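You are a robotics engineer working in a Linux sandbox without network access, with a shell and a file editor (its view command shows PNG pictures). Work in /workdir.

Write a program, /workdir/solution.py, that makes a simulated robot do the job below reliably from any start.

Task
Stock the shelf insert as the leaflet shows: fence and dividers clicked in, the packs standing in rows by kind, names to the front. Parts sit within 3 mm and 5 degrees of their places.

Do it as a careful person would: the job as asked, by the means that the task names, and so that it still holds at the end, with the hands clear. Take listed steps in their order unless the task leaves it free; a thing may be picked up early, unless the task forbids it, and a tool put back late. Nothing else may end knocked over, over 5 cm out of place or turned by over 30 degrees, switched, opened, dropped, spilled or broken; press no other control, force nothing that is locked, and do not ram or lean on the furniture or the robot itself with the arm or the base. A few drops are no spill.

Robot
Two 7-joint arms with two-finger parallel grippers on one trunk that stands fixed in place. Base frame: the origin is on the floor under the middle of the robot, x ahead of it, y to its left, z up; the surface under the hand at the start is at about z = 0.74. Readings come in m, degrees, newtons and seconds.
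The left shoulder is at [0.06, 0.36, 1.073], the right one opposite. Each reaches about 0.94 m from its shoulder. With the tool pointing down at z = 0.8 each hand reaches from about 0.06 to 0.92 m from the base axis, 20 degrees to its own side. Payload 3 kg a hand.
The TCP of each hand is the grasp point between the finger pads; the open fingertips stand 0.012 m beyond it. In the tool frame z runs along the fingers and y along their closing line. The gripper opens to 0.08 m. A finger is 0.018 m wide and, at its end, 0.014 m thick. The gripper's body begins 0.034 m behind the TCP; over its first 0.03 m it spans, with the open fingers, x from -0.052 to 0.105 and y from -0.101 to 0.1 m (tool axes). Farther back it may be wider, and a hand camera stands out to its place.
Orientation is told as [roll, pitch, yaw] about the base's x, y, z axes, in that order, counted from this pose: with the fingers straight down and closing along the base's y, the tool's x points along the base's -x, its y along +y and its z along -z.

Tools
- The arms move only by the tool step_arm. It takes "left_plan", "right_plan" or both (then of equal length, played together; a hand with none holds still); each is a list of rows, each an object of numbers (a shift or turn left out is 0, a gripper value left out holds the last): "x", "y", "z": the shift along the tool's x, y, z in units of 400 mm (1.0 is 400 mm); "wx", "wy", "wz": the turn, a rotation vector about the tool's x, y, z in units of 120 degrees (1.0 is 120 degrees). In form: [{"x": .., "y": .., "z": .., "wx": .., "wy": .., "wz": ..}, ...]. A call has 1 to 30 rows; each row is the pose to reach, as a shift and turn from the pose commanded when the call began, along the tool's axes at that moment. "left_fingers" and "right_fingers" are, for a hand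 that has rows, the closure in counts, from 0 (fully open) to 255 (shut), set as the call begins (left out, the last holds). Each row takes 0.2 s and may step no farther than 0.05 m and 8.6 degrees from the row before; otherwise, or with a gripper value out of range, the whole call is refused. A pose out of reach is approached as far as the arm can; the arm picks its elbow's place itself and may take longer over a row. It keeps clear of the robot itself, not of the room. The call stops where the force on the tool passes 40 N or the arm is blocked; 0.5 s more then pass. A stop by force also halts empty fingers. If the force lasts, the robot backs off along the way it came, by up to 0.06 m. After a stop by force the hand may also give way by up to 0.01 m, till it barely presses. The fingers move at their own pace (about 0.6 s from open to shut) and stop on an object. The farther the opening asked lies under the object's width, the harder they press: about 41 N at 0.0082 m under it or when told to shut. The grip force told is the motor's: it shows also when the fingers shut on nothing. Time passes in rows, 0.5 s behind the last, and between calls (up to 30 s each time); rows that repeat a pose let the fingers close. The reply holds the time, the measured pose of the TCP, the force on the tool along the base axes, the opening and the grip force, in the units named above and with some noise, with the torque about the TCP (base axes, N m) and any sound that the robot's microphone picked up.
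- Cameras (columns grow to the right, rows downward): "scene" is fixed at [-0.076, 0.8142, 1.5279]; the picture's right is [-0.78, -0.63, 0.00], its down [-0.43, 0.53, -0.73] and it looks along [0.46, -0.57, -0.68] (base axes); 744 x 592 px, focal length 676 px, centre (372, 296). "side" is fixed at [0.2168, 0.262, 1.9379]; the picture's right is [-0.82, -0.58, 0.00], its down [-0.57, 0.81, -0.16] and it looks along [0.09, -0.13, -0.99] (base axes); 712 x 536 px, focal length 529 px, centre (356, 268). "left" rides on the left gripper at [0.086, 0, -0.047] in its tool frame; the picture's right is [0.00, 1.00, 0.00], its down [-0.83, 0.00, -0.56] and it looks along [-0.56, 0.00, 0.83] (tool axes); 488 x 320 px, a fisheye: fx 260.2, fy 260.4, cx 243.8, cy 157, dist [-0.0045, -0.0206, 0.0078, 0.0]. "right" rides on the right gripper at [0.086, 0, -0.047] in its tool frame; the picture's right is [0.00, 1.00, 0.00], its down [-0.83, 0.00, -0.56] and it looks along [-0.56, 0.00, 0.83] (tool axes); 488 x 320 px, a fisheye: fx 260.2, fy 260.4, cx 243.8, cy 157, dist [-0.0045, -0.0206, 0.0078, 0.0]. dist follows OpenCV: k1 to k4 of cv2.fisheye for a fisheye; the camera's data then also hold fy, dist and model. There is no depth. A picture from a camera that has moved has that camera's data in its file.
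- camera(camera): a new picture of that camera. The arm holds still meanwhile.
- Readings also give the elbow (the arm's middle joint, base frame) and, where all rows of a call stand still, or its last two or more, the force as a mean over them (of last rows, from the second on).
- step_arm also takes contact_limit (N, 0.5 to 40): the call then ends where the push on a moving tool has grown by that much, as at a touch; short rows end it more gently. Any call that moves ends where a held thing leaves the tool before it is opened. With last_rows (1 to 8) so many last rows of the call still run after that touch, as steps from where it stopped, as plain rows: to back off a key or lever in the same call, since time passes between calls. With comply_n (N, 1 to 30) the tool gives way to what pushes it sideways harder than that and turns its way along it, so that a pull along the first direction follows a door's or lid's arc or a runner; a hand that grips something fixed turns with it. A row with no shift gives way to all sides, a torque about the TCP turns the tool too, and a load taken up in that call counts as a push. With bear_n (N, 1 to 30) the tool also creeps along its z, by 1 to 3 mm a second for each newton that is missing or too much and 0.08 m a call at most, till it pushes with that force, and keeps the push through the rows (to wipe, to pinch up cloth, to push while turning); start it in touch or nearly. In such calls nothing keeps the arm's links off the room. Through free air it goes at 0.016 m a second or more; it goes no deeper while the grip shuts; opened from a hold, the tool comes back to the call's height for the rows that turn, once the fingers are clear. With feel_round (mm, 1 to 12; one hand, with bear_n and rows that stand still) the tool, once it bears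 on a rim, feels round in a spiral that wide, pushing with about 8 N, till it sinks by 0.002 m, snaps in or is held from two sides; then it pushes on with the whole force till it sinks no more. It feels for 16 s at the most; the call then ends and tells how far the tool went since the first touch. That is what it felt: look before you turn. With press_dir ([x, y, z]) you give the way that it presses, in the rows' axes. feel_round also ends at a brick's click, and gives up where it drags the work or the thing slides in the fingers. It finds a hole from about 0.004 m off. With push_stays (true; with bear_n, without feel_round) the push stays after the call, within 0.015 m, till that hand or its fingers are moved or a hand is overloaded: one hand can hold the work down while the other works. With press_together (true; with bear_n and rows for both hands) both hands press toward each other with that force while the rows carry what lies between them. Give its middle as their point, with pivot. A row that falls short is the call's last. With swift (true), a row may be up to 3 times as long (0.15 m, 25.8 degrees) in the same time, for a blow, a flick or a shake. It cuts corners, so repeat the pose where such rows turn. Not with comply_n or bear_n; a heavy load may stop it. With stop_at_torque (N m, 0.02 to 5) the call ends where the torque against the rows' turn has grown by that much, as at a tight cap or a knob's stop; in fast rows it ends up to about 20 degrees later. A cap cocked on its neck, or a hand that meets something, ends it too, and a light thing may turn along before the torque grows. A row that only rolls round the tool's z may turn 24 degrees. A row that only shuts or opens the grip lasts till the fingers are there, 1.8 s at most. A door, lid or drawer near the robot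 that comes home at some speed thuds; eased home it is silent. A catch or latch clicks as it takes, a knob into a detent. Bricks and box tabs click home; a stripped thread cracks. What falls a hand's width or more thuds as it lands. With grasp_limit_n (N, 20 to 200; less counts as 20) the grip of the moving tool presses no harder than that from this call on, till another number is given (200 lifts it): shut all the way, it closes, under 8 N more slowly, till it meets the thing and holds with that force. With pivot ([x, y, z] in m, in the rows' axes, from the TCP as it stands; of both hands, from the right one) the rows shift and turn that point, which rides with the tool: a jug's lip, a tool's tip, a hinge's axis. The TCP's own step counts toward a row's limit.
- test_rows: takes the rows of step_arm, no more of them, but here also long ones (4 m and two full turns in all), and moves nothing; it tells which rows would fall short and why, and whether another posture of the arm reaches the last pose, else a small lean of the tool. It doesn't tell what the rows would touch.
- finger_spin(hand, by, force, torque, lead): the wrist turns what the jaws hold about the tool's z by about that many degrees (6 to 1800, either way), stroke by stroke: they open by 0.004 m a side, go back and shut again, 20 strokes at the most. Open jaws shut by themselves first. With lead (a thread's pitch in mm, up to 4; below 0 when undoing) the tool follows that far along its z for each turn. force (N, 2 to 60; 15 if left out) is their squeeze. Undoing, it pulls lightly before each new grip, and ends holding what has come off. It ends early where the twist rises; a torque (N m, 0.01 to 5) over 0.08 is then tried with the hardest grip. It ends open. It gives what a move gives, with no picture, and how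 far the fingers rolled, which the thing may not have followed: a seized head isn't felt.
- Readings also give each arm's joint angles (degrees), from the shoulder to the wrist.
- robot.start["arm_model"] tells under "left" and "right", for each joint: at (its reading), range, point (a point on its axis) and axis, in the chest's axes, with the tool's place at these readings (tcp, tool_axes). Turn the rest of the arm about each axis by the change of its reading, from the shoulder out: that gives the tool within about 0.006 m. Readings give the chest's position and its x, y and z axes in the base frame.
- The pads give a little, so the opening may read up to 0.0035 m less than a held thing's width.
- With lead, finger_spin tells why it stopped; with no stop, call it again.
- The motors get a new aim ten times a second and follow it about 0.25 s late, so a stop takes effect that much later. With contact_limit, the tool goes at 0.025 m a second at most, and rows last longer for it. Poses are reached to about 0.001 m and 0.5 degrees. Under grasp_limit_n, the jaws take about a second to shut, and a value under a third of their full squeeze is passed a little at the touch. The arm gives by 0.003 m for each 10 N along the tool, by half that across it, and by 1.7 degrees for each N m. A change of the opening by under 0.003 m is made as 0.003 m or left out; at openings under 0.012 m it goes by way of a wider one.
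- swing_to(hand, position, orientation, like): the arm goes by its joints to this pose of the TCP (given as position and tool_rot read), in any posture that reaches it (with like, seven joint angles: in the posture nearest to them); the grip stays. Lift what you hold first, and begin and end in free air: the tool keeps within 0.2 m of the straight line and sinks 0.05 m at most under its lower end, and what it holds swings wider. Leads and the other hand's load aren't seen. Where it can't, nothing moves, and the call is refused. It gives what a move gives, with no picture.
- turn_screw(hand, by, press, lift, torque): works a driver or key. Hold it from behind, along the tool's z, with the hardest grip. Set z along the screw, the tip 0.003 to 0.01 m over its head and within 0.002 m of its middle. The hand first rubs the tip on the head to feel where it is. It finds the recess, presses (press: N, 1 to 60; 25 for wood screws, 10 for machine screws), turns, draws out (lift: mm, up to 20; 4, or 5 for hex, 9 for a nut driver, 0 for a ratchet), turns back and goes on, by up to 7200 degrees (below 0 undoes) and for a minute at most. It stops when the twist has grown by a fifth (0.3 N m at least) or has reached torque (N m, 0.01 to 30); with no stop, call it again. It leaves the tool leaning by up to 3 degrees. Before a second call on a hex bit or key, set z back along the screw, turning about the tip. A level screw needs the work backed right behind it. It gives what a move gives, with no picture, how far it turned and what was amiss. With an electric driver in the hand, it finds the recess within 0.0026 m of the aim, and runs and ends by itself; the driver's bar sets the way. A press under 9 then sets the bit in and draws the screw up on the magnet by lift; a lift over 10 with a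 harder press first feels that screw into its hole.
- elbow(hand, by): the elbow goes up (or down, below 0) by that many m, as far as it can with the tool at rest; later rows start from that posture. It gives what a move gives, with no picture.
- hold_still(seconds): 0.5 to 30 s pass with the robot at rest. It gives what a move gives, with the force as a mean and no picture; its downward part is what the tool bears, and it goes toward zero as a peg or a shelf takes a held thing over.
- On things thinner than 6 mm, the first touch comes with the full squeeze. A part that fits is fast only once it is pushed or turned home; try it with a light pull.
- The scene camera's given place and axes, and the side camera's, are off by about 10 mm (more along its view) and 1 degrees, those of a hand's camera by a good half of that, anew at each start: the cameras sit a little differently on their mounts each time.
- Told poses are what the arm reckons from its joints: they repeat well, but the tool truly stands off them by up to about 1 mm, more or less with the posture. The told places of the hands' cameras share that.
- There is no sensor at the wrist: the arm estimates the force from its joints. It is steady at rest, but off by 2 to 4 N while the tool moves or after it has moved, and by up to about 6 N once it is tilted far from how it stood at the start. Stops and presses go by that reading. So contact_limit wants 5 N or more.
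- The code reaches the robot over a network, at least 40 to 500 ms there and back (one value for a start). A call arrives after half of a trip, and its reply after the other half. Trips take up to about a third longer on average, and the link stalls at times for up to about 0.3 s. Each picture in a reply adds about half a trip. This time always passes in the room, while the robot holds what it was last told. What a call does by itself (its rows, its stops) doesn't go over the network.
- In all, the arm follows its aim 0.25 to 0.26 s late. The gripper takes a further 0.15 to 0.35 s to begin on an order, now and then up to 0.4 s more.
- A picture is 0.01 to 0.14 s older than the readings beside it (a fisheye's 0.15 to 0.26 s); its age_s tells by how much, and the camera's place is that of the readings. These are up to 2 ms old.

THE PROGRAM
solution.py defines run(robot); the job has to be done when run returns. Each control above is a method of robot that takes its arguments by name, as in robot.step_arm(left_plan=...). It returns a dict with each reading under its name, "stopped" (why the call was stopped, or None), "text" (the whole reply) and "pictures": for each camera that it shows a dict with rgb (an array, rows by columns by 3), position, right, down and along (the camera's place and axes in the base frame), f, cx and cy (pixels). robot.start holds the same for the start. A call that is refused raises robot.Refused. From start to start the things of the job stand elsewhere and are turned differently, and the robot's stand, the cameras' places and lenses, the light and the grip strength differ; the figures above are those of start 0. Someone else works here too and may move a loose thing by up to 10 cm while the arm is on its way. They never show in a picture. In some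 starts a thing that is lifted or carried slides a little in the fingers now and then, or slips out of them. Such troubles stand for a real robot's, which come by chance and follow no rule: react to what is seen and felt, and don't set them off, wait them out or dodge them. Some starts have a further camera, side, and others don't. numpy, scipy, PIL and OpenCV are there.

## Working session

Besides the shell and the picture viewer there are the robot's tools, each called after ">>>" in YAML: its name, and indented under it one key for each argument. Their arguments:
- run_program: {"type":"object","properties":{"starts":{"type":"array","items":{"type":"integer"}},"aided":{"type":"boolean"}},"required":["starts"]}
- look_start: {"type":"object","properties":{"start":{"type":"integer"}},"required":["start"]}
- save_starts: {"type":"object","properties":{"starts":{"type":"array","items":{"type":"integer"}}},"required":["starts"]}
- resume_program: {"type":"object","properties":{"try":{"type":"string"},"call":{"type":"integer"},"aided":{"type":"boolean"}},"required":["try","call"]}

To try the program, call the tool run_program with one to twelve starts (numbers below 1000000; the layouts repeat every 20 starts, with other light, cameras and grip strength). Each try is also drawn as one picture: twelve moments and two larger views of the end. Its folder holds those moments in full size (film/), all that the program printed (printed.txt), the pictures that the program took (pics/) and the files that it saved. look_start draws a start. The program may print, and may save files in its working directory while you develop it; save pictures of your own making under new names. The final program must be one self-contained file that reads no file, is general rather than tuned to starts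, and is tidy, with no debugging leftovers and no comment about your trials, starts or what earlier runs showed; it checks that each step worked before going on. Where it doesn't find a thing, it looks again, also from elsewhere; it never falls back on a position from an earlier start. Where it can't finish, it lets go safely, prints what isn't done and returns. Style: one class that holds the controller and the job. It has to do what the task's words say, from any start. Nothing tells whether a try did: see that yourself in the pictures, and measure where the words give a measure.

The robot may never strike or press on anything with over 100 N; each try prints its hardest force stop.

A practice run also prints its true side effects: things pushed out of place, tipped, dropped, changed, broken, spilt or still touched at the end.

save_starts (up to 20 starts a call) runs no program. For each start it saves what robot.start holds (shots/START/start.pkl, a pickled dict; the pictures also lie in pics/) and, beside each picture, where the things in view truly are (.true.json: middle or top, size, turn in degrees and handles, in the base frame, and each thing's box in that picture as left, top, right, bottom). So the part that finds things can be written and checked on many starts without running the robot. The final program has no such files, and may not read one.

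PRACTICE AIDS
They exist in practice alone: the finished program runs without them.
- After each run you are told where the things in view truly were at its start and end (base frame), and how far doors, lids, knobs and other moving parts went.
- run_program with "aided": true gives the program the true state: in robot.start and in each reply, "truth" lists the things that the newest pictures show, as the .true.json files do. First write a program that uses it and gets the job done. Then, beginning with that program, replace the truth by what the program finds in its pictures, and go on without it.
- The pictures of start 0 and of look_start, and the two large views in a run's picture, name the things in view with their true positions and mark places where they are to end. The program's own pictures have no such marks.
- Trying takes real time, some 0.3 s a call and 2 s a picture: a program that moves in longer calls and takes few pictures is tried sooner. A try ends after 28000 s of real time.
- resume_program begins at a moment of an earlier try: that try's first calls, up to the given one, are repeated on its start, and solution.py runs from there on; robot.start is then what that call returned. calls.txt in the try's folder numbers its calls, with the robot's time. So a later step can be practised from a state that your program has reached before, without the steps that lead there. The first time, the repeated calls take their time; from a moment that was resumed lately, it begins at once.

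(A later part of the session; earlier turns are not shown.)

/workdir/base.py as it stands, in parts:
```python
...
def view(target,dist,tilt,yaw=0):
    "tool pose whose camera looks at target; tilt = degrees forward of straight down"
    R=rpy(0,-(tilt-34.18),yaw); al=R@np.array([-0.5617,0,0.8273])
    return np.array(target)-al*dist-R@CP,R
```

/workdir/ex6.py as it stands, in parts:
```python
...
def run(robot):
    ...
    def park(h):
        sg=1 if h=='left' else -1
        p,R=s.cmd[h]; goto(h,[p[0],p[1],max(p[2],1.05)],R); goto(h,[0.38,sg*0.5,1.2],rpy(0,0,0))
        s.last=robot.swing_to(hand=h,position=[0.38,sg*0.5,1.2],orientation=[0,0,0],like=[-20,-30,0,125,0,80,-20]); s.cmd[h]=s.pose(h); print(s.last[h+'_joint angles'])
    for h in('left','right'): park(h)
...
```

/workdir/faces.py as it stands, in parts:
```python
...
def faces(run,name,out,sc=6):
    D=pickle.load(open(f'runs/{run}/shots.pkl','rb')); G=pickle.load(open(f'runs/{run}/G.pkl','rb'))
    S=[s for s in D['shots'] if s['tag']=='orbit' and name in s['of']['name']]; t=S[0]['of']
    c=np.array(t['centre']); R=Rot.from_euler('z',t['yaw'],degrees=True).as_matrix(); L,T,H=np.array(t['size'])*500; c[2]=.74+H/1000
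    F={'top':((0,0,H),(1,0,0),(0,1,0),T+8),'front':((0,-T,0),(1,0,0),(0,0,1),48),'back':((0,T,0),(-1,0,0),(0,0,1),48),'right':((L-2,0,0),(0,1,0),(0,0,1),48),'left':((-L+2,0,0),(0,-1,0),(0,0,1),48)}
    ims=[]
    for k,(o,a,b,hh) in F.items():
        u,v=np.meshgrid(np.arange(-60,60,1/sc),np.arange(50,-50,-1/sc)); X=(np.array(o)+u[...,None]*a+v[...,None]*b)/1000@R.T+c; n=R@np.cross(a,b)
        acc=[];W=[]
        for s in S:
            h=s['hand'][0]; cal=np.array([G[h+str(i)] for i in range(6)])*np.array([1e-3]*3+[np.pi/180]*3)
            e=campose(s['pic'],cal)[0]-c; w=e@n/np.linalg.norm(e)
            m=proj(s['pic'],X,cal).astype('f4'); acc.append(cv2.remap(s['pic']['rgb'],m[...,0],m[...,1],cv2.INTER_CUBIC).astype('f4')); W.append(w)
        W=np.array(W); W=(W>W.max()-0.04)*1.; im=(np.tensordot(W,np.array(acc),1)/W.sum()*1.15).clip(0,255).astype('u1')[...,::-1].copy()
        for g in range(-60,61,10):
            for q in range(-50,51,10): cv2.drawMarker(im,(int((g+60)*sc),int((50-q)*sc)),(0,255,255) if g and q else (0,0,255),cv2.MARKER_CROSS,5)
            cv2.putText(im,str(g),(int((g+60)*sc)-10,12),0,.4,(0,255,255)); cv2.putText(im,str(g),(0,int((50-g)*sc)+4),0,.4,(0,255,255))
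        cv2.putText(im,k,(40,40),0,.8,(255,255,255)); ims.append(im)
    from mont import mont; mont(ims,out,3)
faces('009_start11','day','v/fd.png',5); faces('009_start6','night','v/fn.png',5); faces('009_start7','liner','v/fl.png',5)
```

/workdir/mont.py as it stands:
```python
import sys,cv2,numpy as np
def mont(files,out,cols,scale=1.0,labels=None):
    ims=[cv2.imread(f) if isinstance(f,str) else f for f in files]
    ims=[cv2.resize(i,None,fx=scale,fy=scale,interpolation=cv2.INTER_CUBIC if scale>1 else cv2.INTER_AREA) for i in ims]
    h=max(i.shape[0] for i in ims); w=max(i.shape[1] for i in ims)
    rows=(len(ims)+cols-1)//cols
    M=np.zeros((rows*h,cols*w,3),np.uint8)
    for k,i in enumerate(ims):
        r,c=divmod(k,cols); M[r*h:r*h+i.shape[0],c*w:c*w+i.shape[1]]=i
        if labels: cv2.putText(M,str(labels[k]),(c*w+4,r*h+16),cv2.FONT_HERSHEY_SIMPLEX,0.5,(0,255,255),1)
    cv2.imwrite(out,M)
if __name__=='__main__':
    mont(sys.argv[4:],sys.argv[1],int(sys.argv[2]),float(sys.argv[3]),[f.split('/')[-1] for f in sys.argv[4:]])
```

View /workdir/v/m.png

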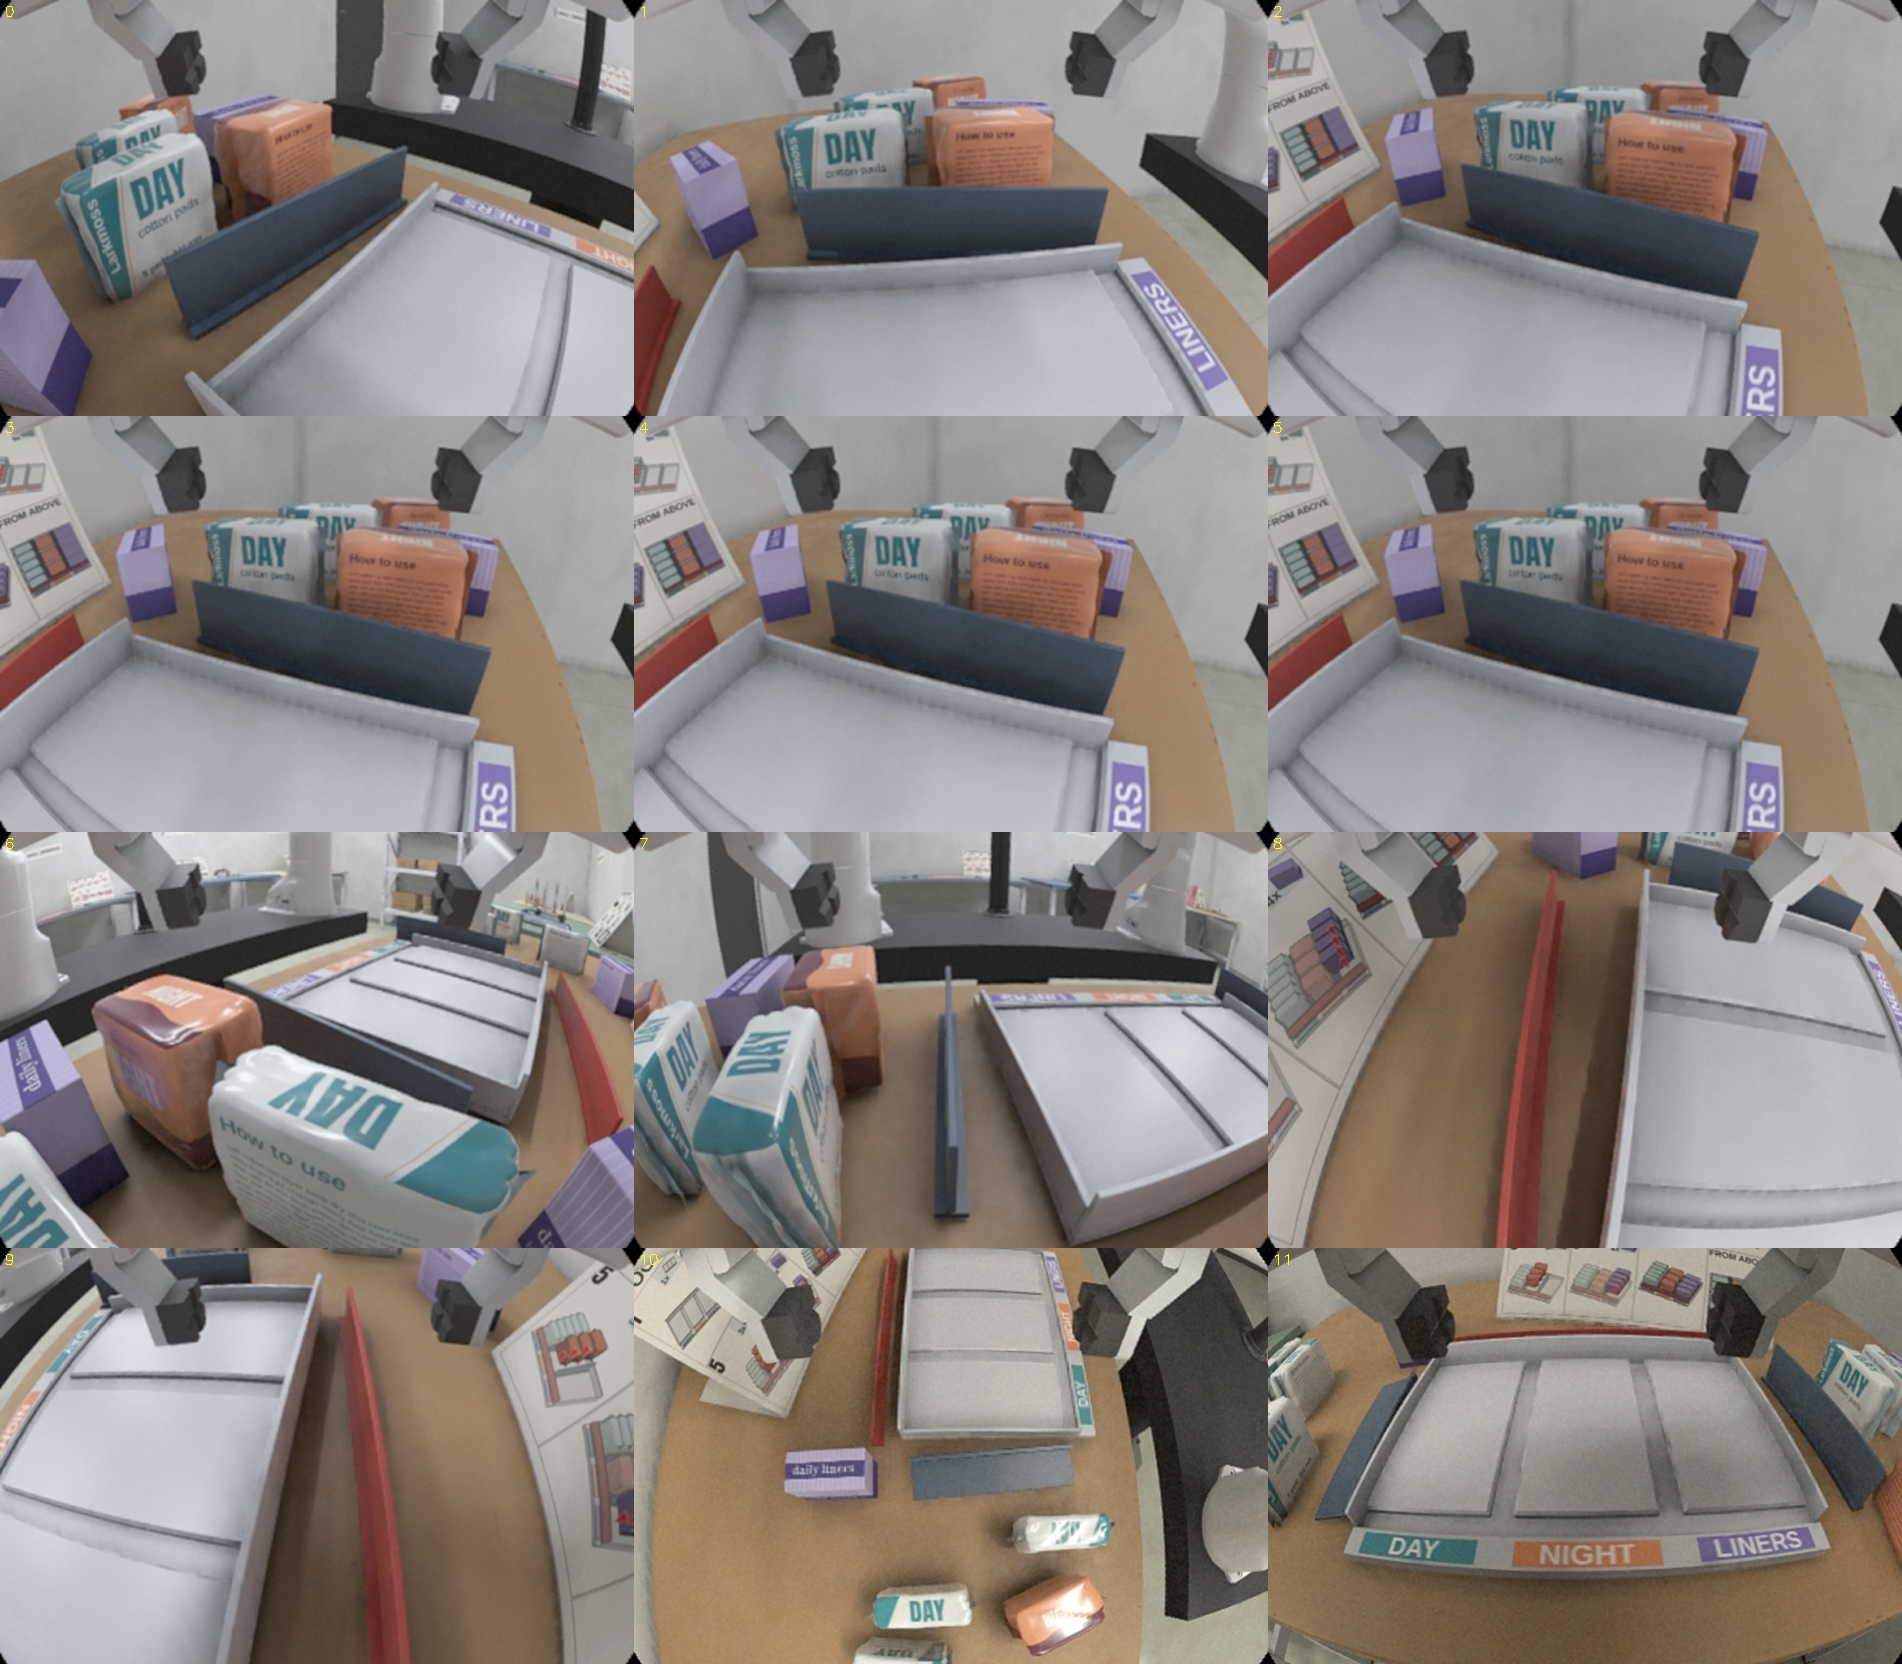

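```bash
mkdir -p /workdir/src && cd /workdir && cat > src/a_head.py <<'E'
"""Stock the shelf insert: click in the fence and the dividers, then stand the packs in their lanes.

Every thing is described once, as coloured boxes with a print.  That description serves to find the
things in the hand cameras' pictures, to measure their poses and to keep the hands clear of them.
A pose is a 4 x 4 matrix.  A thing's x runs along its length, its front looks along -y, its z is up.
"""
from itertools import product
from types import SimpleNamespace

import cv2
import numpy as np
from scipy import ndimage
from scipy.spatial import ConvexHull
from scipy.spatial.transform import Rotation

TABLE_Z = 0.74
SIDES = {'left': 1, 'right': -1}

COLOURS = {
    'table': (150, 108, 68), 'white': (200, 198, 194), 'teal': (55, 135, 140), 'seam': (140, 165, 165),
    'orange': (228, 128, 82), 'maroon': (88, 40, 55), 'lilac': (175, 155, 200), 'indigo': (66, 48, 115),
    'violet': (115, 90, 170), 'red': (150, 42, 35), 'slate': (58, 72, 88), 'hand': (40, 40, 40),
}

# Boxes of each kind of thing: colour, (x from, to, y from, to, z from, to) and bevel, in mm.
SHAPES = {
    'insert': [('white', (-173, 173, -124.5, 124.5, 0, 8), 0), ('white', (-173, 173, -124.5, -101.5, 0, 14), 0),
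               ('white', (-173, 173, 120.5, 124.5, 0, 42), 0), ('white', (-173, -169, -101.5, 124.5, 0, 30), 0),
               ('white', (169, 173, -101.5, 124.5, 0, 30), 0), ('white', (-169, -66.5, -82.5, 121, 0, 14), 0),
               ('white', (-48, 48, -82.5, 121, 0, 14), 0), ('white', (66.5, 169, -82.5, 121, 0, 14), 0)],
    'leaflet': [('white', (-210, 210, -1, 1, -153, 153), 0)],
    'fence': [('red', (-168, 168, -2, 2, -18, 18), 0), ('red', (-168, 168, -8, 8, -18, -12), 0)],
    'divider': [('slate', (-100.5, 100.5, -2, 2, -26, 26), 0), ('slate', (-100.5, 100.5, -8, 8, -26, -20), 0)],
    'day': [('white', (-45.5, 45.5, -17, 17, -39.5, 39.5), (4, 3, 2))],
    'night': [('orange', (-44, 44, -27.5, 27.5, -39.5, 39.5), (4, 3, 2))],
    'liner': [('lilac', (-47, 47, -22.5, 22.5, -34, 34), 0)],
}

# A face's outward normal and the two directions, right and up, in which its print is given.
FACES = {'top': ((0, 0, 1), (1, 0, 0), (0, 1, 0)), 'bottom': ((0, 0, -1), (1, 0, 0), (0, -1, 0)),
         'front': ((0, -1, 0), (1, 0, 0), (0, 0, 1)), 'back': ((0, 1, 0), (-1, 0, 0), (0, 0, 1)),
         'left': ((-1, 0, 0), (0, -1, 0), (0, 0, 1)), 'right': ((1, 0, 0), (0, 1, 0), (0, 0, 1))}

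# Outlines of the letters, each of height 1: x0, y0, x1, y1, ...; a second outline is a hole.
LETTERS = {
    'D': [(0, 0, .32, 0, .45, .06, .5, .2, .5, .8, .45, .94, .32, 1, 0, 1), (.2, .18, .3, .18, .3, .82, .2, .82)],
    'A': [(0, 0, .2, 0, .22, .24, .33, .24, .35, 0, .55, 0, .45, 1, .1, 1)],
    'Y': [(.16, 0, .36, 0, .36, .38, .52, 1, .33, 1, .26, .7, .19, 1, 0, 1, .16, .38)],
    'N': [(0, 0, .5, 0, .5, 1, 0, 1)],
    'I': [(0, 0, .19, 0, .19, 1, 0, 1)],
    'G': [(.1, 0, .5, 0, .5, .88, .38, 1, .12, 1, 0, .85, 0, .12)],
    'H': [(0, 0, .19, 0, .19, .43, .31, .43, .31, 0, .5, 0, .5, 1, .31, 1, .31, .6, .19, .6, .19, 1, 0, 1)],
    'T': [(.13, 0, .32, 0, .32, .82, .45, .82, .45, 1, 0, 1, 0, .82, .13, .82)],
}

# Prints, in mm: face, colour and an outline, a rectangle (left, bottom, right, top) or a word with its rectangle.
PRINTS = {
    'insert': [('top', 'teal', (-158.8, -122.5, -69.2, -104.5)), ('top', 'orange', (-44.8, -122.5, 44.8, -104.5)),
               ('top', 'violet', (69.2, -122.5, 158.8, -104.5))],
    'day': [('top', 'teal', (-60, -20, -35, -20, -16.7, 20, -60, 20)), ('top', 'teal', (-9.8, -10, 23.3, 10.8), 'DAY'),
            ('front', 'teal', (-60, -45, -34, -45, -16, 45, -60, 45)), ('front', 'teal', (-11.3, 7.5, 27.6, 32), 'DAY'),
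            ('left', 'seam', (-7, -45, 7, 45)), ('right', 'seam', (-7, -45, 7, 45))],
    'night': [('top', 'white', (-18.5, -1.8, 18.5, 14), 'NIGHT'), ('front', 'white', (-25, -2.4, 25.5, 19.5), 'NIGHT'),
              ('top', 'maroon', (-50, -35, 50, -35, 50, -8, 39, -11, 30, -12, 20, -10.5, 8, -7, 0, -6.2, -8, -7,
                                 -20, -10.5, -30, -12, -39, -11, -50, -8)),
              ('front', 'maroon', (-50, -45, 50, -45, 50, -12, 39, -14.5, 30, -16, 20, -14.3, 8, -10, 0, -8.7, -8, -10,
                                   -20, -14.3, -30, -16, -39, -14.5, -50, -12)),
              ('left', 'maroon', (-35, -45, 35, -12)), ('right', 'maroon', (-35, -45, 35, -12))],
    'liner': [('top', 'indigo', (-50, -9, 50, 9)), ('front', 'indigo', (-50, -40, 50, -6.8)),
              ('left', 'indigo', (-30, -40, 30, -6.8)), ('right', 'indigo', (-30, -40, 30, -6.8))],
}


class Stocker:
    """The controller of the two arms and the job."""

E
cat > src/b_geom.py <<'E'
    # ------------------------------------------------------------------ geometry

    @staticmethod
    def pose(at=(0, 0, 0), turn=(0, 0, 0)):
        """The pose at a point, turned by so many degrees about x, then y, then z."""
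        out = np.eye(4)
        out[:3, :3] = Rotation.from_euler('xyz', turn, degrees=True).as_matrix()
        out[:3, 3] = at
        return out

    @staticmethod
    def nudged(pose, step):
        """The pose shifted by step[:3] and turned about its origin by the rotation vector step[3:]."""
        out = pose.copy()
        out[:3, :3] = cv2.Rodrigues(np.array(step[3:], float))[0] @ pose[:3, :3]
        out[:3, 3] += step[:3]
        return out

    @staticmethod
    def between(start, end):
        """The step that nudges one pose into another."""
        return np.r_[end[:3, 3] - start[:3, 3], Rotation.from_matrix(end[:3, :3] @ start[:3, :3].T).as_rotvec()]

    @staticmethod
    def apply(pose, points):
        return points @ pose[:3, :3].T + pose[:3, 3]

    @staticmethod
    def unit(vectors):
        return vectors / (np.linalg.norm(vectors, axis=-1, keepdims=True) + 1e-12)

    @staticmethod
    def outlines(numbers, word=None):
        """The outlines of one entry of PRINTS, each with whether it is a hole."""
        points = np.reshape(numbers, (-1, 2)) / 1000
        if len(points) > 2:
            return [(points, False)]
        low, high = points
        if word is None:
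            return [(np.array([low, (high[0], low[1]), high, (low[0], high[1])]), False)]
        out, width = [], 0
        for letter in word:
            shapes = [np.reshape(shape, (-1, 2)) + (width, 0) for shape in LETTERS[letter]]
            out += [(shape, index > 0) for index, shape in enumerate(shapes)]
            width = shapes[0][:, 0].max() + (0.01 if letter == 'A' else 0.07)
        return [(low + shape / (width - 0.07, 1) * (high - low), hole) for shape, hole in out]

    def build_model(self, boxes, prints=()):
        """Planes, print maps, edge points and coloured surface points of a thing."""
        names = list(COLOURS)
        model = SimpleNamespace(parts=[], prints={}, colours={names.index(box[0]) for box in boxes})
        segments, corners = [], []
        for colour, box, bevel in boxes:
            points = np.array(list(product(*np.reshape(box, (3, 2))))) / 1000
            inward = -np.sign(points - points.mean(0)) * bevel / 1000
            points = np.unique(np.vstack([points + inward * (1 - axis) for axis in np.eye(3)]), axis=0)
            hull = ConvexHull(points)
            model.parts.append((np.unique(hull.equations.round(7) + 0.0, axis=0), names.index(colour)))
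            corners.append(points)
            for one, others in enumerate(hull.neighbors):
                segments += [points[np.intersect1d(hull.simplices[one], hull.simplices[other])] for other in others
                             if other > one and not np.allclose(hull.equations[one], hull.equations[other])]
        model.corners = np.vstack(corners)
        model.low, model.high = model.corners.min(0), model.corners.max(0)
        model.radius = np.linalg.norm(model.corners, axis=1).max()
        spacing = max(0.003, model.radius / 30)

        def along(pairs):
            spans = [(a, b, int(np.linalg.norm(b - a) / spacing + 0.6)) for a, b in pairs]
            return np.array([np.r_[a + (b - a) * (i + 0.5) / n, self.unit(b - a)] for a, b, n in spans for i in range(n)])

        edges = [along(segments)]
        for face, colour, *outline in prints:
            normal, right, up = np.array(FACES[face], float)
            sheet = model.prints.setdefault(face, np.full((720, 720), 255, np.uint8))
            model.colours.add(names.index(colour))
            for shape, hole in self.outlines(*outline):
                cv2.fillPoly(sheet, [np.int32((shape * 2000 + 360) * 16)], 255 if hole else names.index(colour), shift=4)
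                ring = shape @ (right, up) + normal
                rim = along(zip(ring, np.roll(ring, 1, 0)))
                depth, facing, _ = self.hit(model, rim[:, :3], np.tile(-normal, (len(rim), 1)))
                rim[:, :3] -= normal * np.minimum(depth, 2)[:, None]
                edges.append(rim[facing @ normal > 0.9])
        model.edges = np.vstack(edges)

        surface = []
        cell = max(0.004, np.sqrt(np.prod(np.sort(model.high - model.low)[1:]) / 400))
        for normal, right, up in np.array(list(FACES.values()), float):
            ticks = []
            for axis in right, up:
                first, last = sorted((model.low @ axis, model.high @ axis))
                count = int((last - first) / cell) | 1
                ticks.append(first + (last - first) * (np.arange(count) + 0.5) / count)
            origins = np.array(list(product(*ticks))) @ (right, up) + normal
            depth, facing, colour = self.hit(model, origins, np.tile(-normal, (len(origins), 1)))
            met = np.isfinite(depth)
            surface.append(np.c_[origins[met] - normal * depth[met, None], facing[met], colour[met]])
        surface = self.random.permutation(np.vstack(surface))
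        model.points, model.normals, model.tints = surface[:, :3], surface[:, 3:6], surface[:, 6].astype(int)
        return model

    @staticmethod
    def hit(model, origin, rays):
        """Where rays, given in a model's own axes, meet it: distance, surface normal and colour."""
        depth, normal, colour = np.full(len(rays), np.inf), np.zeros((len(rays), 3)), np.zeros(len(rays), int)
        for planes, tint in model.parts:
            slope = rays @ planes[:, :3].T + 1e-12
            reach = -(origin @ planes[:, :3].T + planes[:, 3]) / slope
            entries = np.where(slope < 0, reach, -np.inf)
            enter = entries.max(1)
            nearer = (enter < np.where(slope > 0, reach, np.inf).min(1)) & (enter > 0) & (enter < depth)
            depth[nearer], normal[nearer], colour[nearer] = enter[nearer], planes[entries[nearer].argmax(1), :3], tint
        for face, sheet in model.prints.items():
            outward, right, up = FACES[face]
            on = np.flatnonzero(normal @ outward > 0.7)
            spots = np.broadcast_to(origin, rays.shape)[on] + rays[on] * depth[on, None]
            ink = sheet[np.int32(spots @ up * 2000 + 360.5), np.int32(spots @ right * 2000 + 360.5)]
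            colour[on[ink < 255]] = ink[ink < 255]
        return depth, normal, colour

    def trace(self, eye, rays, things):
        """What rays from a point meet first: distance, index of the thing (-1: the table), upward facing and colour."""
        depth = (eye[2] - TABLE_Z) / np.maximum(-rays[:, 2], 1e-3)
        which, upward, colour = np.full(len(rays), -1), np.ones(len(rays)), np.zeros(len(rays), int)
        for index, thing in enumerate(things):
            offset, axes = thing.pose[:3, 3] - eye, thing.pose[:3, :3]
            gap = offset @ offset - thing.model.radius ** 2
            near = np.flatnonzero(rays @ offset > (np.sqrt(gap) if gap > 0 else -np.inf))
            if len(near):
                distance, normal, tint = self.hit(thing.model, -offset @ axes, rays[near] @ axes)
                first = distance < depth[near]
                near = near[first]
                depth[near], which[near], colour[near] = distance[first], index, tint[first]
                upward[near] = normal[first] @ axes[2]
        return depth, which, upward, colour

    def clearance(self, points, things):
        """How far each point stays from the table and from the things."""
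        gap = points[:, 2] - TABLE_Z
        for thing in things:
            local = (points - thing.pose[:3, 3]) @ thing.pose[:3, :3]
            near = np.flatnonzero(((local > thing.model.low - 0.04) & (local < thing.model.high + 0.04)).all(1))
            for planes, _ in thing.model.parts:
                gap[near] = np.minimum(gap[near], (local[near] @ planes[:, :3].T + planes[:, 3]).max(1))
        return gap

    # ------------------------------------------------------------------ cameras

    def camera(self, view):
        """The pose from which a view was taken, with the measured error of the camera's mount."""
        return view.told @ self.mount[view.hand]

    @staticmethod
    def project(lens, points):
        """Pixels of points given in the axes of a fisheye camera."""
        radius = np.hypot(points[..., 0], points[..., 1]) + 1e-9
        angle = np.minimum(np.arctan2(radius, points[..., 2]), 1.4)
        k, square = lens['dist'], angle * angle
        scale = angle * (1 + square * (k[0] + square * (k[1] + square * (k[2] + square * k[3])))) / radius
        return np.stack([points[..., 0] * scale * lens['f'] + lens['cx'],
                         points[..., 1] * scale * lens['fy'] + lens['cy']], -1)

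    def pixels(self, view, points):
        return self.project(view.lens, self.apply(np.linalg.inv(self.camera(view)), points))

    def rays(self, view, pixels):
        """Directions, in the base frame, in which pixels look."""
        lens, k = view.lens, view.lens['dist']
        flat = (pixels - (lens['cx'], lens['cy'])) / (lens['f'], lens['fy'])
        angle = radius = np.linalg.norm(flat, axis=1)
        for _ in range(4):
            angle = radius / np.polyval([*k[::-1], 1], angle * angle)
        return np.c_[self.unit(flat) * np.sin(angle)[:, None], np.cos(angle)] @ self.camera(view)[:3, :3].T

E
cat > dev.py <<'E'
import glob,pickle,numpy as np,cv2,time
from types import SimpleNamespace as NS
src=''.join(open(f).read() for f in sorted(glob.glob('/workdir/src/*.py')))
open('/tmp/sol_dev.py','w').write(src)
import sys; sys.path.insert(0,'/tmp')
import sol_dev as M
from sol_dev import Stocker,Rotation
KIND={'small day pack':'day','small night pack':'night','slim liner carton':'liner','front fence':'fence','lane divider':'divider','shelf insert':'insert','shelf insert leaflet':'leaflet'}
def true_pose(t):
    k=KIND[t['name']]; c=list(t['centre']); P=Stocker.pose
    if k=='insert': c[2]=.74
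    if k=='leaflet': return P(c,(0,0,t['yaw']))@P((0,-0.02,0),(-30,0,0))
    if k=='divider':
        return P(c,(0,0,t['yaw']))@P(turn=(0,t['tilt'],0))@P(turn=(0,0,90))
    if k in('day','night') and t['tilt']==0 and c[2]<.78: c[2]=.7795
    return P(c,(0,0,t['yaw']))
E
cat > t1.py <<'E'
from dev import *
from mont import mont
s=Stocker.__new__(Stocker); s.random=np.random.default_rng(0); t0=time.time()
s.models={k:s.build_model(v,M.PRINTS.get(k,())) for k,v in M.SHAPES.items()}
print(time.time()-t0,{k:(len(m.edges),len(m.points)) for k,m in s.models.items()})
ims=[];ST={}
for run in('009_start11','009_start0','009_start6','009_start7','009_start1'):
    D=pickle.load(open(f'runs/{run}/shots.pkl','rb')); G=pickle.load(open(f'runs/{run}/G.pkl','rb'))
    s.mount={h:s.nudged(np.eye(4),np.array([G[h[0]+str(i)] for i in range(6)])*np.array([1e-3]*3+[np.pi/180]*3)) for h in('left','right')}
    for i,sh in enumerate([x for x in D['shots'] if x['tag']=='survey' or x['tag']=='hover']):
        p=sh['pic']; told=np.eye(4); told[:3]=np.array([p['right'],p['down'],p['along'],p['position']]).T
        v=NS(hand=sh['hand'],told=told,lens=p)
        th=[NS(kind=KIND[t['name']],model=s.models[KIND[t['name']]],pose=true_pose(t)) for t in sh['truth']]
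        uv=np.mgrid[:320,:488][::-1].reshape(2,-1).T.astype(float); t0=time.time(); r=s.rays(v,uv); e=s.camera(v)[:3,3]
        d,w,up,c=s.trace(e,r,th); X=e+r*d[:,None]
        if run=='009_start11' and i in(1,5,7,9) or run=='009_start0' and i in(5,9):
            print(time.time()-t0)
            lab=(c+16*(w+1)).reshape(320,488); im=cv2.resize(p['rgb'][...,::-1],None,fx=2,fy=2); L=cv2.resize(lab.astype('f4'),None,fx=2,fy=2,interpolation=cv2.INTER_NEAREST)
            ed=(L!=np.roll(L,1,0))|(L!=np.roll(L,1,1)); im[ed]=(0,255,0); ims.append(im)
        key=(c+16*(up>.5)+32*np.array([list(M.SHAPES).index(t.kind)+1 for t in th]+[0])[w]).astype('f4'); key[(uv[:,1]>215)|(X[:,0]<.28)|(X[:,0]>.72)|(abs(X[:,1])>.6)]=-1; key=key.reshape(320,488)
        ok=(cv2.erode(key,np.ones((5,5)))==cv2.dilate(key,np.ones((5,5))))&(key>=0); rgb=cv2.GaussianBlur(p['rgb'].astype('f4'),(0,0),1)
        tb=np.median(rgb[ok&(key==16)],0)
        print(run,sh['hand'],sh['tag'],tb.round(0),np.log(tb/tb[1]).round(2)[[0,2]]) if i%3==0 else 0
        for k in np.unique(key[ok]): ST.setdefault(int(k),[]).append((rgb[ok&(key==k)]/tb*M.COLOURS['table'])[::5])
mont(ims,'v/m.png',2)
pickle.dump(ST,open('v/ST.pkl','wb'))
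for k in sorted(ST):
    x=np.vstack(ST[k]); l=np.log(x+6); f=np.c_[l[:,0]-l[:,1],l[:,2]-l[:,1],l.mean(1)]
    print((['table']+list(M.SHAPES))[k//32],list(M.COLOURS)[k%16],'up' if k&16 else 'side',len(x),np.median(x,0).round(0),*[np.percentile(f[:,i],[5,50,95]).round(2) for i in range(3)])
E
python t1.py
```

```text
0.08514833450317383 {'insert': (1666, 984), 'leaflet': (336, 862), 'fence': (524, 1238), 'divider': (556, 1118), 'day': (836, 1518), 'night': (862, 1838), 'liner': (397, 1662)}
009_start11 left survey [136. 104.  74.] [ 0.27 -0.34]
0.04491162300109863
009_start11 left survey [121.  93.  66.] [ 0.26 -0.34]
0.049657583236694336
009_start11 left survey [111.  85.  62.] [ 0.26 -0.32]
0.08901810646057129
0.08590030670166016
009_start11 left hover [135. 104.  74.] [ 0.26 -0.34]
009_start11 left hover [106.  83.  61.] [ 0.24 -0.3 ]
009_start11 left hover [139. 106.  75.] [ 0.27 -0.35]
009_start11 right survey [97. 73. 50.] [ 0.28 -0.38]
009_start11 right survey [86. 65. 44.] [ 0.29 -0.39]
009_start11 right survey [94. 70. 47.] [ 0.3  -0.38]
009_start11 right hover [100.  76.  51.] [ 0.27 -0.39]
009_start11 right hover [85. 63. 43.] [ 0.29 -0.4 ]
009_start11 right hover [78. 58. 40.] [ 0.3  -0.39]
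009_start0 left survey [124.  94.  64.] [ 0.27 -0.39]
009_start0 left survey [125.  95.  63.] [ 0.28 -0.41]
0.05444598197937012
009_start0 left survey [139. 133. 127.] [ 0.05 -0.05]
0.08629202842712402
009_start0 left hover [134. 102.  68.] [ 0.27 -0.4 ]
009_start0 left hover [103.  77.  51.] [ 0.28 -0.41]
009_start0 left hover [132. 100.  67.] [ 0.28 -0.4 ]
009_start0 right survey [122.  90.  58.] [ 0.3  -0.44]
009_start0 right survey [118.  87.  57.] [ 0.3  -0.43]
009_start0 right survey [138. 107.  75.] [ 0.25 -0.36]
009_start0 right hover [111.  80.  51.] [ 0.33 -0.46]
009_start0 right hover [103.  77.  51.] [ 0.29 -0.42]
009_start0 right hover [108.  79.  50.] [ 0.31 -0.45]
009_start6 left survey [104.  79.  54.] [ 0.28 -0.37]
009_start6 left survey [107.  81.  56.] [ 0.28 -0.37]
009_start6 left survey [114.  86.  58.] [ 0.29 -0.39]
009_start6 left hover [127.  97.  66.] [ 0.27 -0.38]
009_start6 left hover [94. 71. 49.] [ 0.28 -0.38]
009_start6 left hover [133. 100.  68.] [ 0.29 -0.39]
009_start6 right survey [105.  78.  52.] [ 0.3  -0.41]
009_start6 right survey [106.  78.  52.] [ 0.31 -0.4 ]
009_start6 right survey [97. 72. 51.] [ 0.3  -0.34]
009_start6 right hover [116.  87.  58.] [ 0.28 -0.4 ]
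009_start6 right hover [90. 65. 44.] [ 0.32 -0.39]
009_start6 right hover [93. 68. 46.] [ 0.31 -0.41]
009_start7 left survey [161. 127.  92.] [ 0.24 -0.32]
009_start7 left survey [174. 143. 101.] [ 0.2  -0.34]
009_start7 left survey [120.  92.  65.] [ 0.26 -0.34]
009_start7 left hover [145. 113.  80.] [ 0.25 -0.35]
009_start7 left hover [137. 108.  78.] [ 0.24 -0.32]
009_start7 left hover [164. 127.  87.] [ 0.26 -0.38]
009_start7 right survey [134. 103.  72.] [ 0.27 -0.35]
009_start7 right survey [127.  98.  69.] [ 0.26 -0.35]
009_start7 right survey [113.  87.  63.] [ 0.26 -0.32]
009_start7 right hover [108.  82.  56.] [ 0.28 -0.38]
009_start7 right hover [109.  85.  60.] [ 0.26 -0.34]
009_start7 right hover [117.  91.  65.] [ 0.25 -0.34]
009_start1 left survey [131. 103.  76.] [ 0.25 -0.31]
009_start1 left survey [144. 111.  81.] [ 0.26 -0.32]
009_start1 left survey [140. 112.  87.] [ 0.23 -0.25]
009_start1 left hover [141. 110.  80.] [ 0.25 -0.31]
009_start1 left hover [146. 114.  85.] [ 0.25 -0.29]
009_start1 left hover [142. 110.  80.] [ 0.26 -0.32]
009_start1 right survey [99. 79. 57.] [ 0.22 -0.32]
009_start1 right survey [100.  78.  57.] [ 0.25 -0.31]
009_start1 right survey [98. 93. 75.] [ 0.06 -0.21]
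009_start1 right hover [118.  92.  68.] [ 0.25 -0.3 ]
009_start1 right hover [83. 65. 48.] [ 0.24 -0.31]
009_start1 right hover [111.  88.  66.] [ 0.23 -0.29]
table table up 1340727 [150. 108.  68.] [0.1  0.31 0.36] [-0.48 -0.43 -0.17] [4.12 4.7  5.13]
insert white side 25281 [94. 79. 66.] [0.05 0.15 0.25] [-0.23 -0.15 -0.07] [3.92 4.44 5.35]
insert white up 279768 [230. 213. 191.] [0.   0.06 0.11] [-0.17 -0.1  -0.06] [5.   5.38 5.96]
insert teal up 3643 [102. 151. 140.] [-0.65 -0.36 -0.06] [-0.14 -0.07 -0.03] [4.55 4.91 5.38]
insert orange up 1992 [260. 181. 133.] [0.24 0.36 0.6 ] [-0.5  -0.29 -0.21] [4.94 5.26 5.61]
insert violet up 4067 [213. 186. 202.] [0.08 0.12 0.21] [-0.03  0.07  0.32] [4.98 5.32 5.65]
leaflet white side 15559 [168. 145. 116.] [0.09 0.12 0.41] [-0.46 -0.22 -0.05] [4.32 4.98 5.41]
fence red side 8294 [136.  46.  32.] [0.85 1.01 1.14] [-0.38 -0.29 -0.23] [3.64 4.18 4.8 ]
fence red up 3763 [159.  55.  41.] [0.76 1.   1.25] [-0.35 -0.25 -0.18] [3.46 4.35 5.01]
divider slate side 43511 [47. 43. 40.] [-0.06  0.05  0.27] [-0.21 -0.05  0.03] [3.51 3.89 4.29]
divider slate up 12858 [57. 62. 63.] [-0.12 -0.07  0.02] [-0.06  0.02  0.07] [3.27 4.2  4.73]
day white side 49738 [140. 124. 105.] [0.06 0.11 0.19] [-0.24 -0.17 -0.11] [4.39 4.85 5.34]
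day teal side 3135 [74. 83. 70.] [-0.47 -0.1   0.13] [-0.27 -0.14 -0.06] [3.97 4.4  4.86]
day seam side 8531 [135. 134. 116.] [-0.07  0.    0.09] [-0.2  -0.14 -0.1 ] [4.36 4.9  5.22]
day white up 36096 [254. 240. 210.] [0.03 0.06 0.09] [-0.16 -0.13 -0.1 ] [5.1  5.48 5.71]
day teal up 19930 [ 78. 132. 124.] [-0.66 -0.5  -0.12] [-0.11 -0.06 -0.03] [4.4  4.75 5.13]
night white side 1009 [187. 139. 109.] [0.13 0.22 0.4 ] [-0.34 -0.23 -0.05] [4.53 4.98 5.49]
night orange side 52239 [164.  89.  54.] [0.48 0.57 0.64] [-0.52 -0.47 -0.37] [4.16 4.59 5.01]
night maroon side 8182 [82. 43. 33.] [0.41 0.59 0.75] [-0.48 -0.24 -0.04] [3.41 4.02 4.6 ]
night white up 3486 [252. 210. 172.] [0.09 0.16 0.28] [-0.26 -0.19 -0.15] [5.13 5.37 5.72]
night orange up 56207 [247. 149.  98.] [0.37 0.5  0.54] [-0.44 -0.4  -0.3 ] [4.79 5.07 5.43]
night maroon up 33052 [118.  64.  67.] [0.33 0.55 0.68] [-0.11  0.03  0.12] [4.21 4.46 4.92]
liner lilac side 30138 [144. 119. 130.] [0.15 0.18 0.25] [0.02 0.08 0.13] [4.41 4.92 5.27]
liner indigo side 9855 [50. 36. 57.] [0.19 0.27 0.34] [0.12 0.4  0.57] [3.52 3.97 4.38]
liner lilac up 34029 [198. 171. 185.] [0.12 0.14 0.17] [0.03 0.09 0.14] [4.98 5.25 5.44]
liner indigo up 27573 [ 96.  79. 118.] [0.1  0.17 0.23] [0.06 0.34 0.54] [4.25 4.63 5.14]
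```

View /workdir/v/m.png

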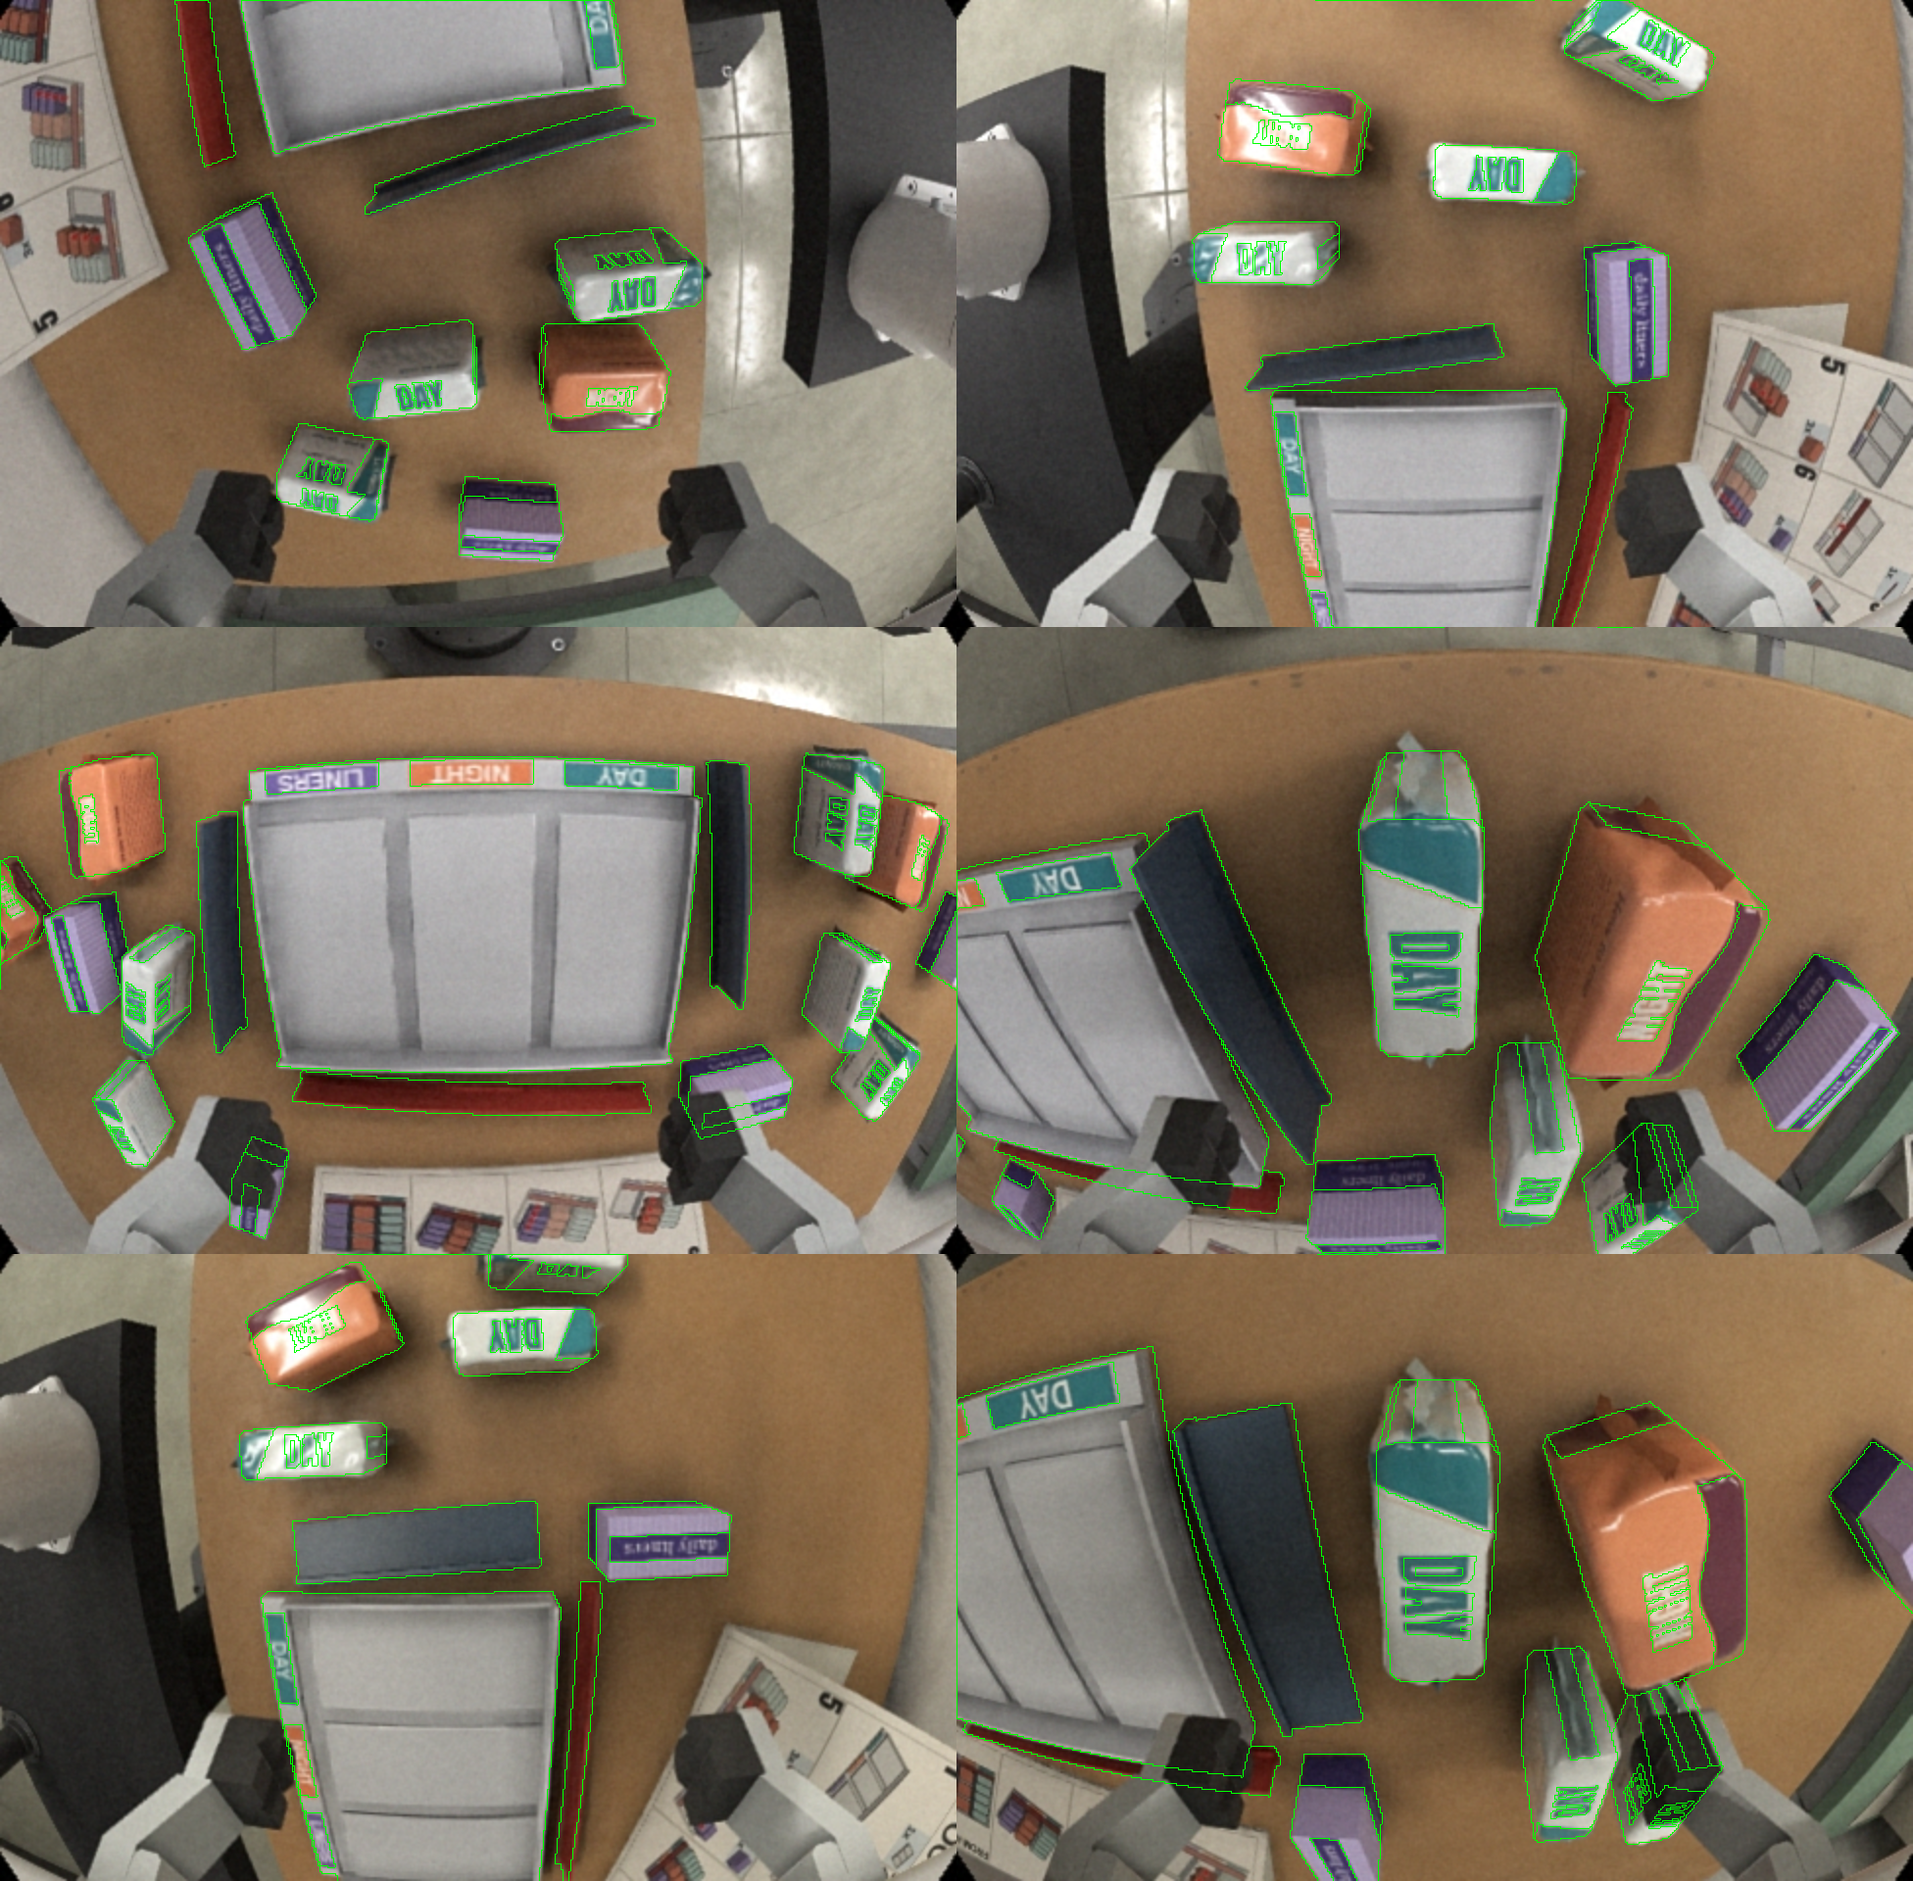

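```bash
cd /workdir && cat > t2.py <<'E'
from dev import *
from mont import mont
s=Stocker.__new__(Stocker); ims=[]
for run,k in(('009_start1',0),('009_start7',0),('009_start6',20),('009_start0',0)):
    D=pickle.load(open(f'runs/{run}/shots.pkl','rb')); G=pickle.load(open(f'runs/{run}/G.pkl','rb'))
    s.mount={h:s.nudged(np.eye(4),np.array([G[h[0]+str(i)] for i in range(6)])*np.array([1e-3]*3+[np.pi/180]*3)) for h in('left','right')}
    S=[x for x in D['shots'] if x['hand']==('left' if k==0 else 'right')]; sh=S[0]; p=sh['pic']; told=np.eye(4); told[:3]=np.array([p['right'],p['down'],p['along'],p['position']]).T
    v=NS(hand=sh['hand'],told=told,lens=p); T=np.eye(4); T[:3,:3]=sh['pose'][1]; T[:3,3]=sh['pose'][0]
    im=np.mean([x['pic']['rgb'] for x in S],0); im=((im/255)**.6*255).astype('u1')[...,::-1]; im=cv2.resize(im,None,fx=4,fy=4,interpolation=cv2.INTER_CUBIC)
    for sg in(-1,1):
      for z in(12,0,-10,-20,-34):
        for pts in ([(9,40,z),(9,54,z),(-9,54,z),(-9,40,z),(9,40,z)],[(9,54,z),(9,64,z)],):
            q=s.pixels(v,s.apply(T,np.array(pts)*[1,sg,1]/1000)); cv2.polylines(im,[np.int32((q+.5)*4)],False,(0,255,0) if len(pts)>2 else (0,0,255),1)
    ims.append(im[200*4:])
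mont(ims,'v/m.png',1)
E
python t2.py
```

```text
(no output)
```

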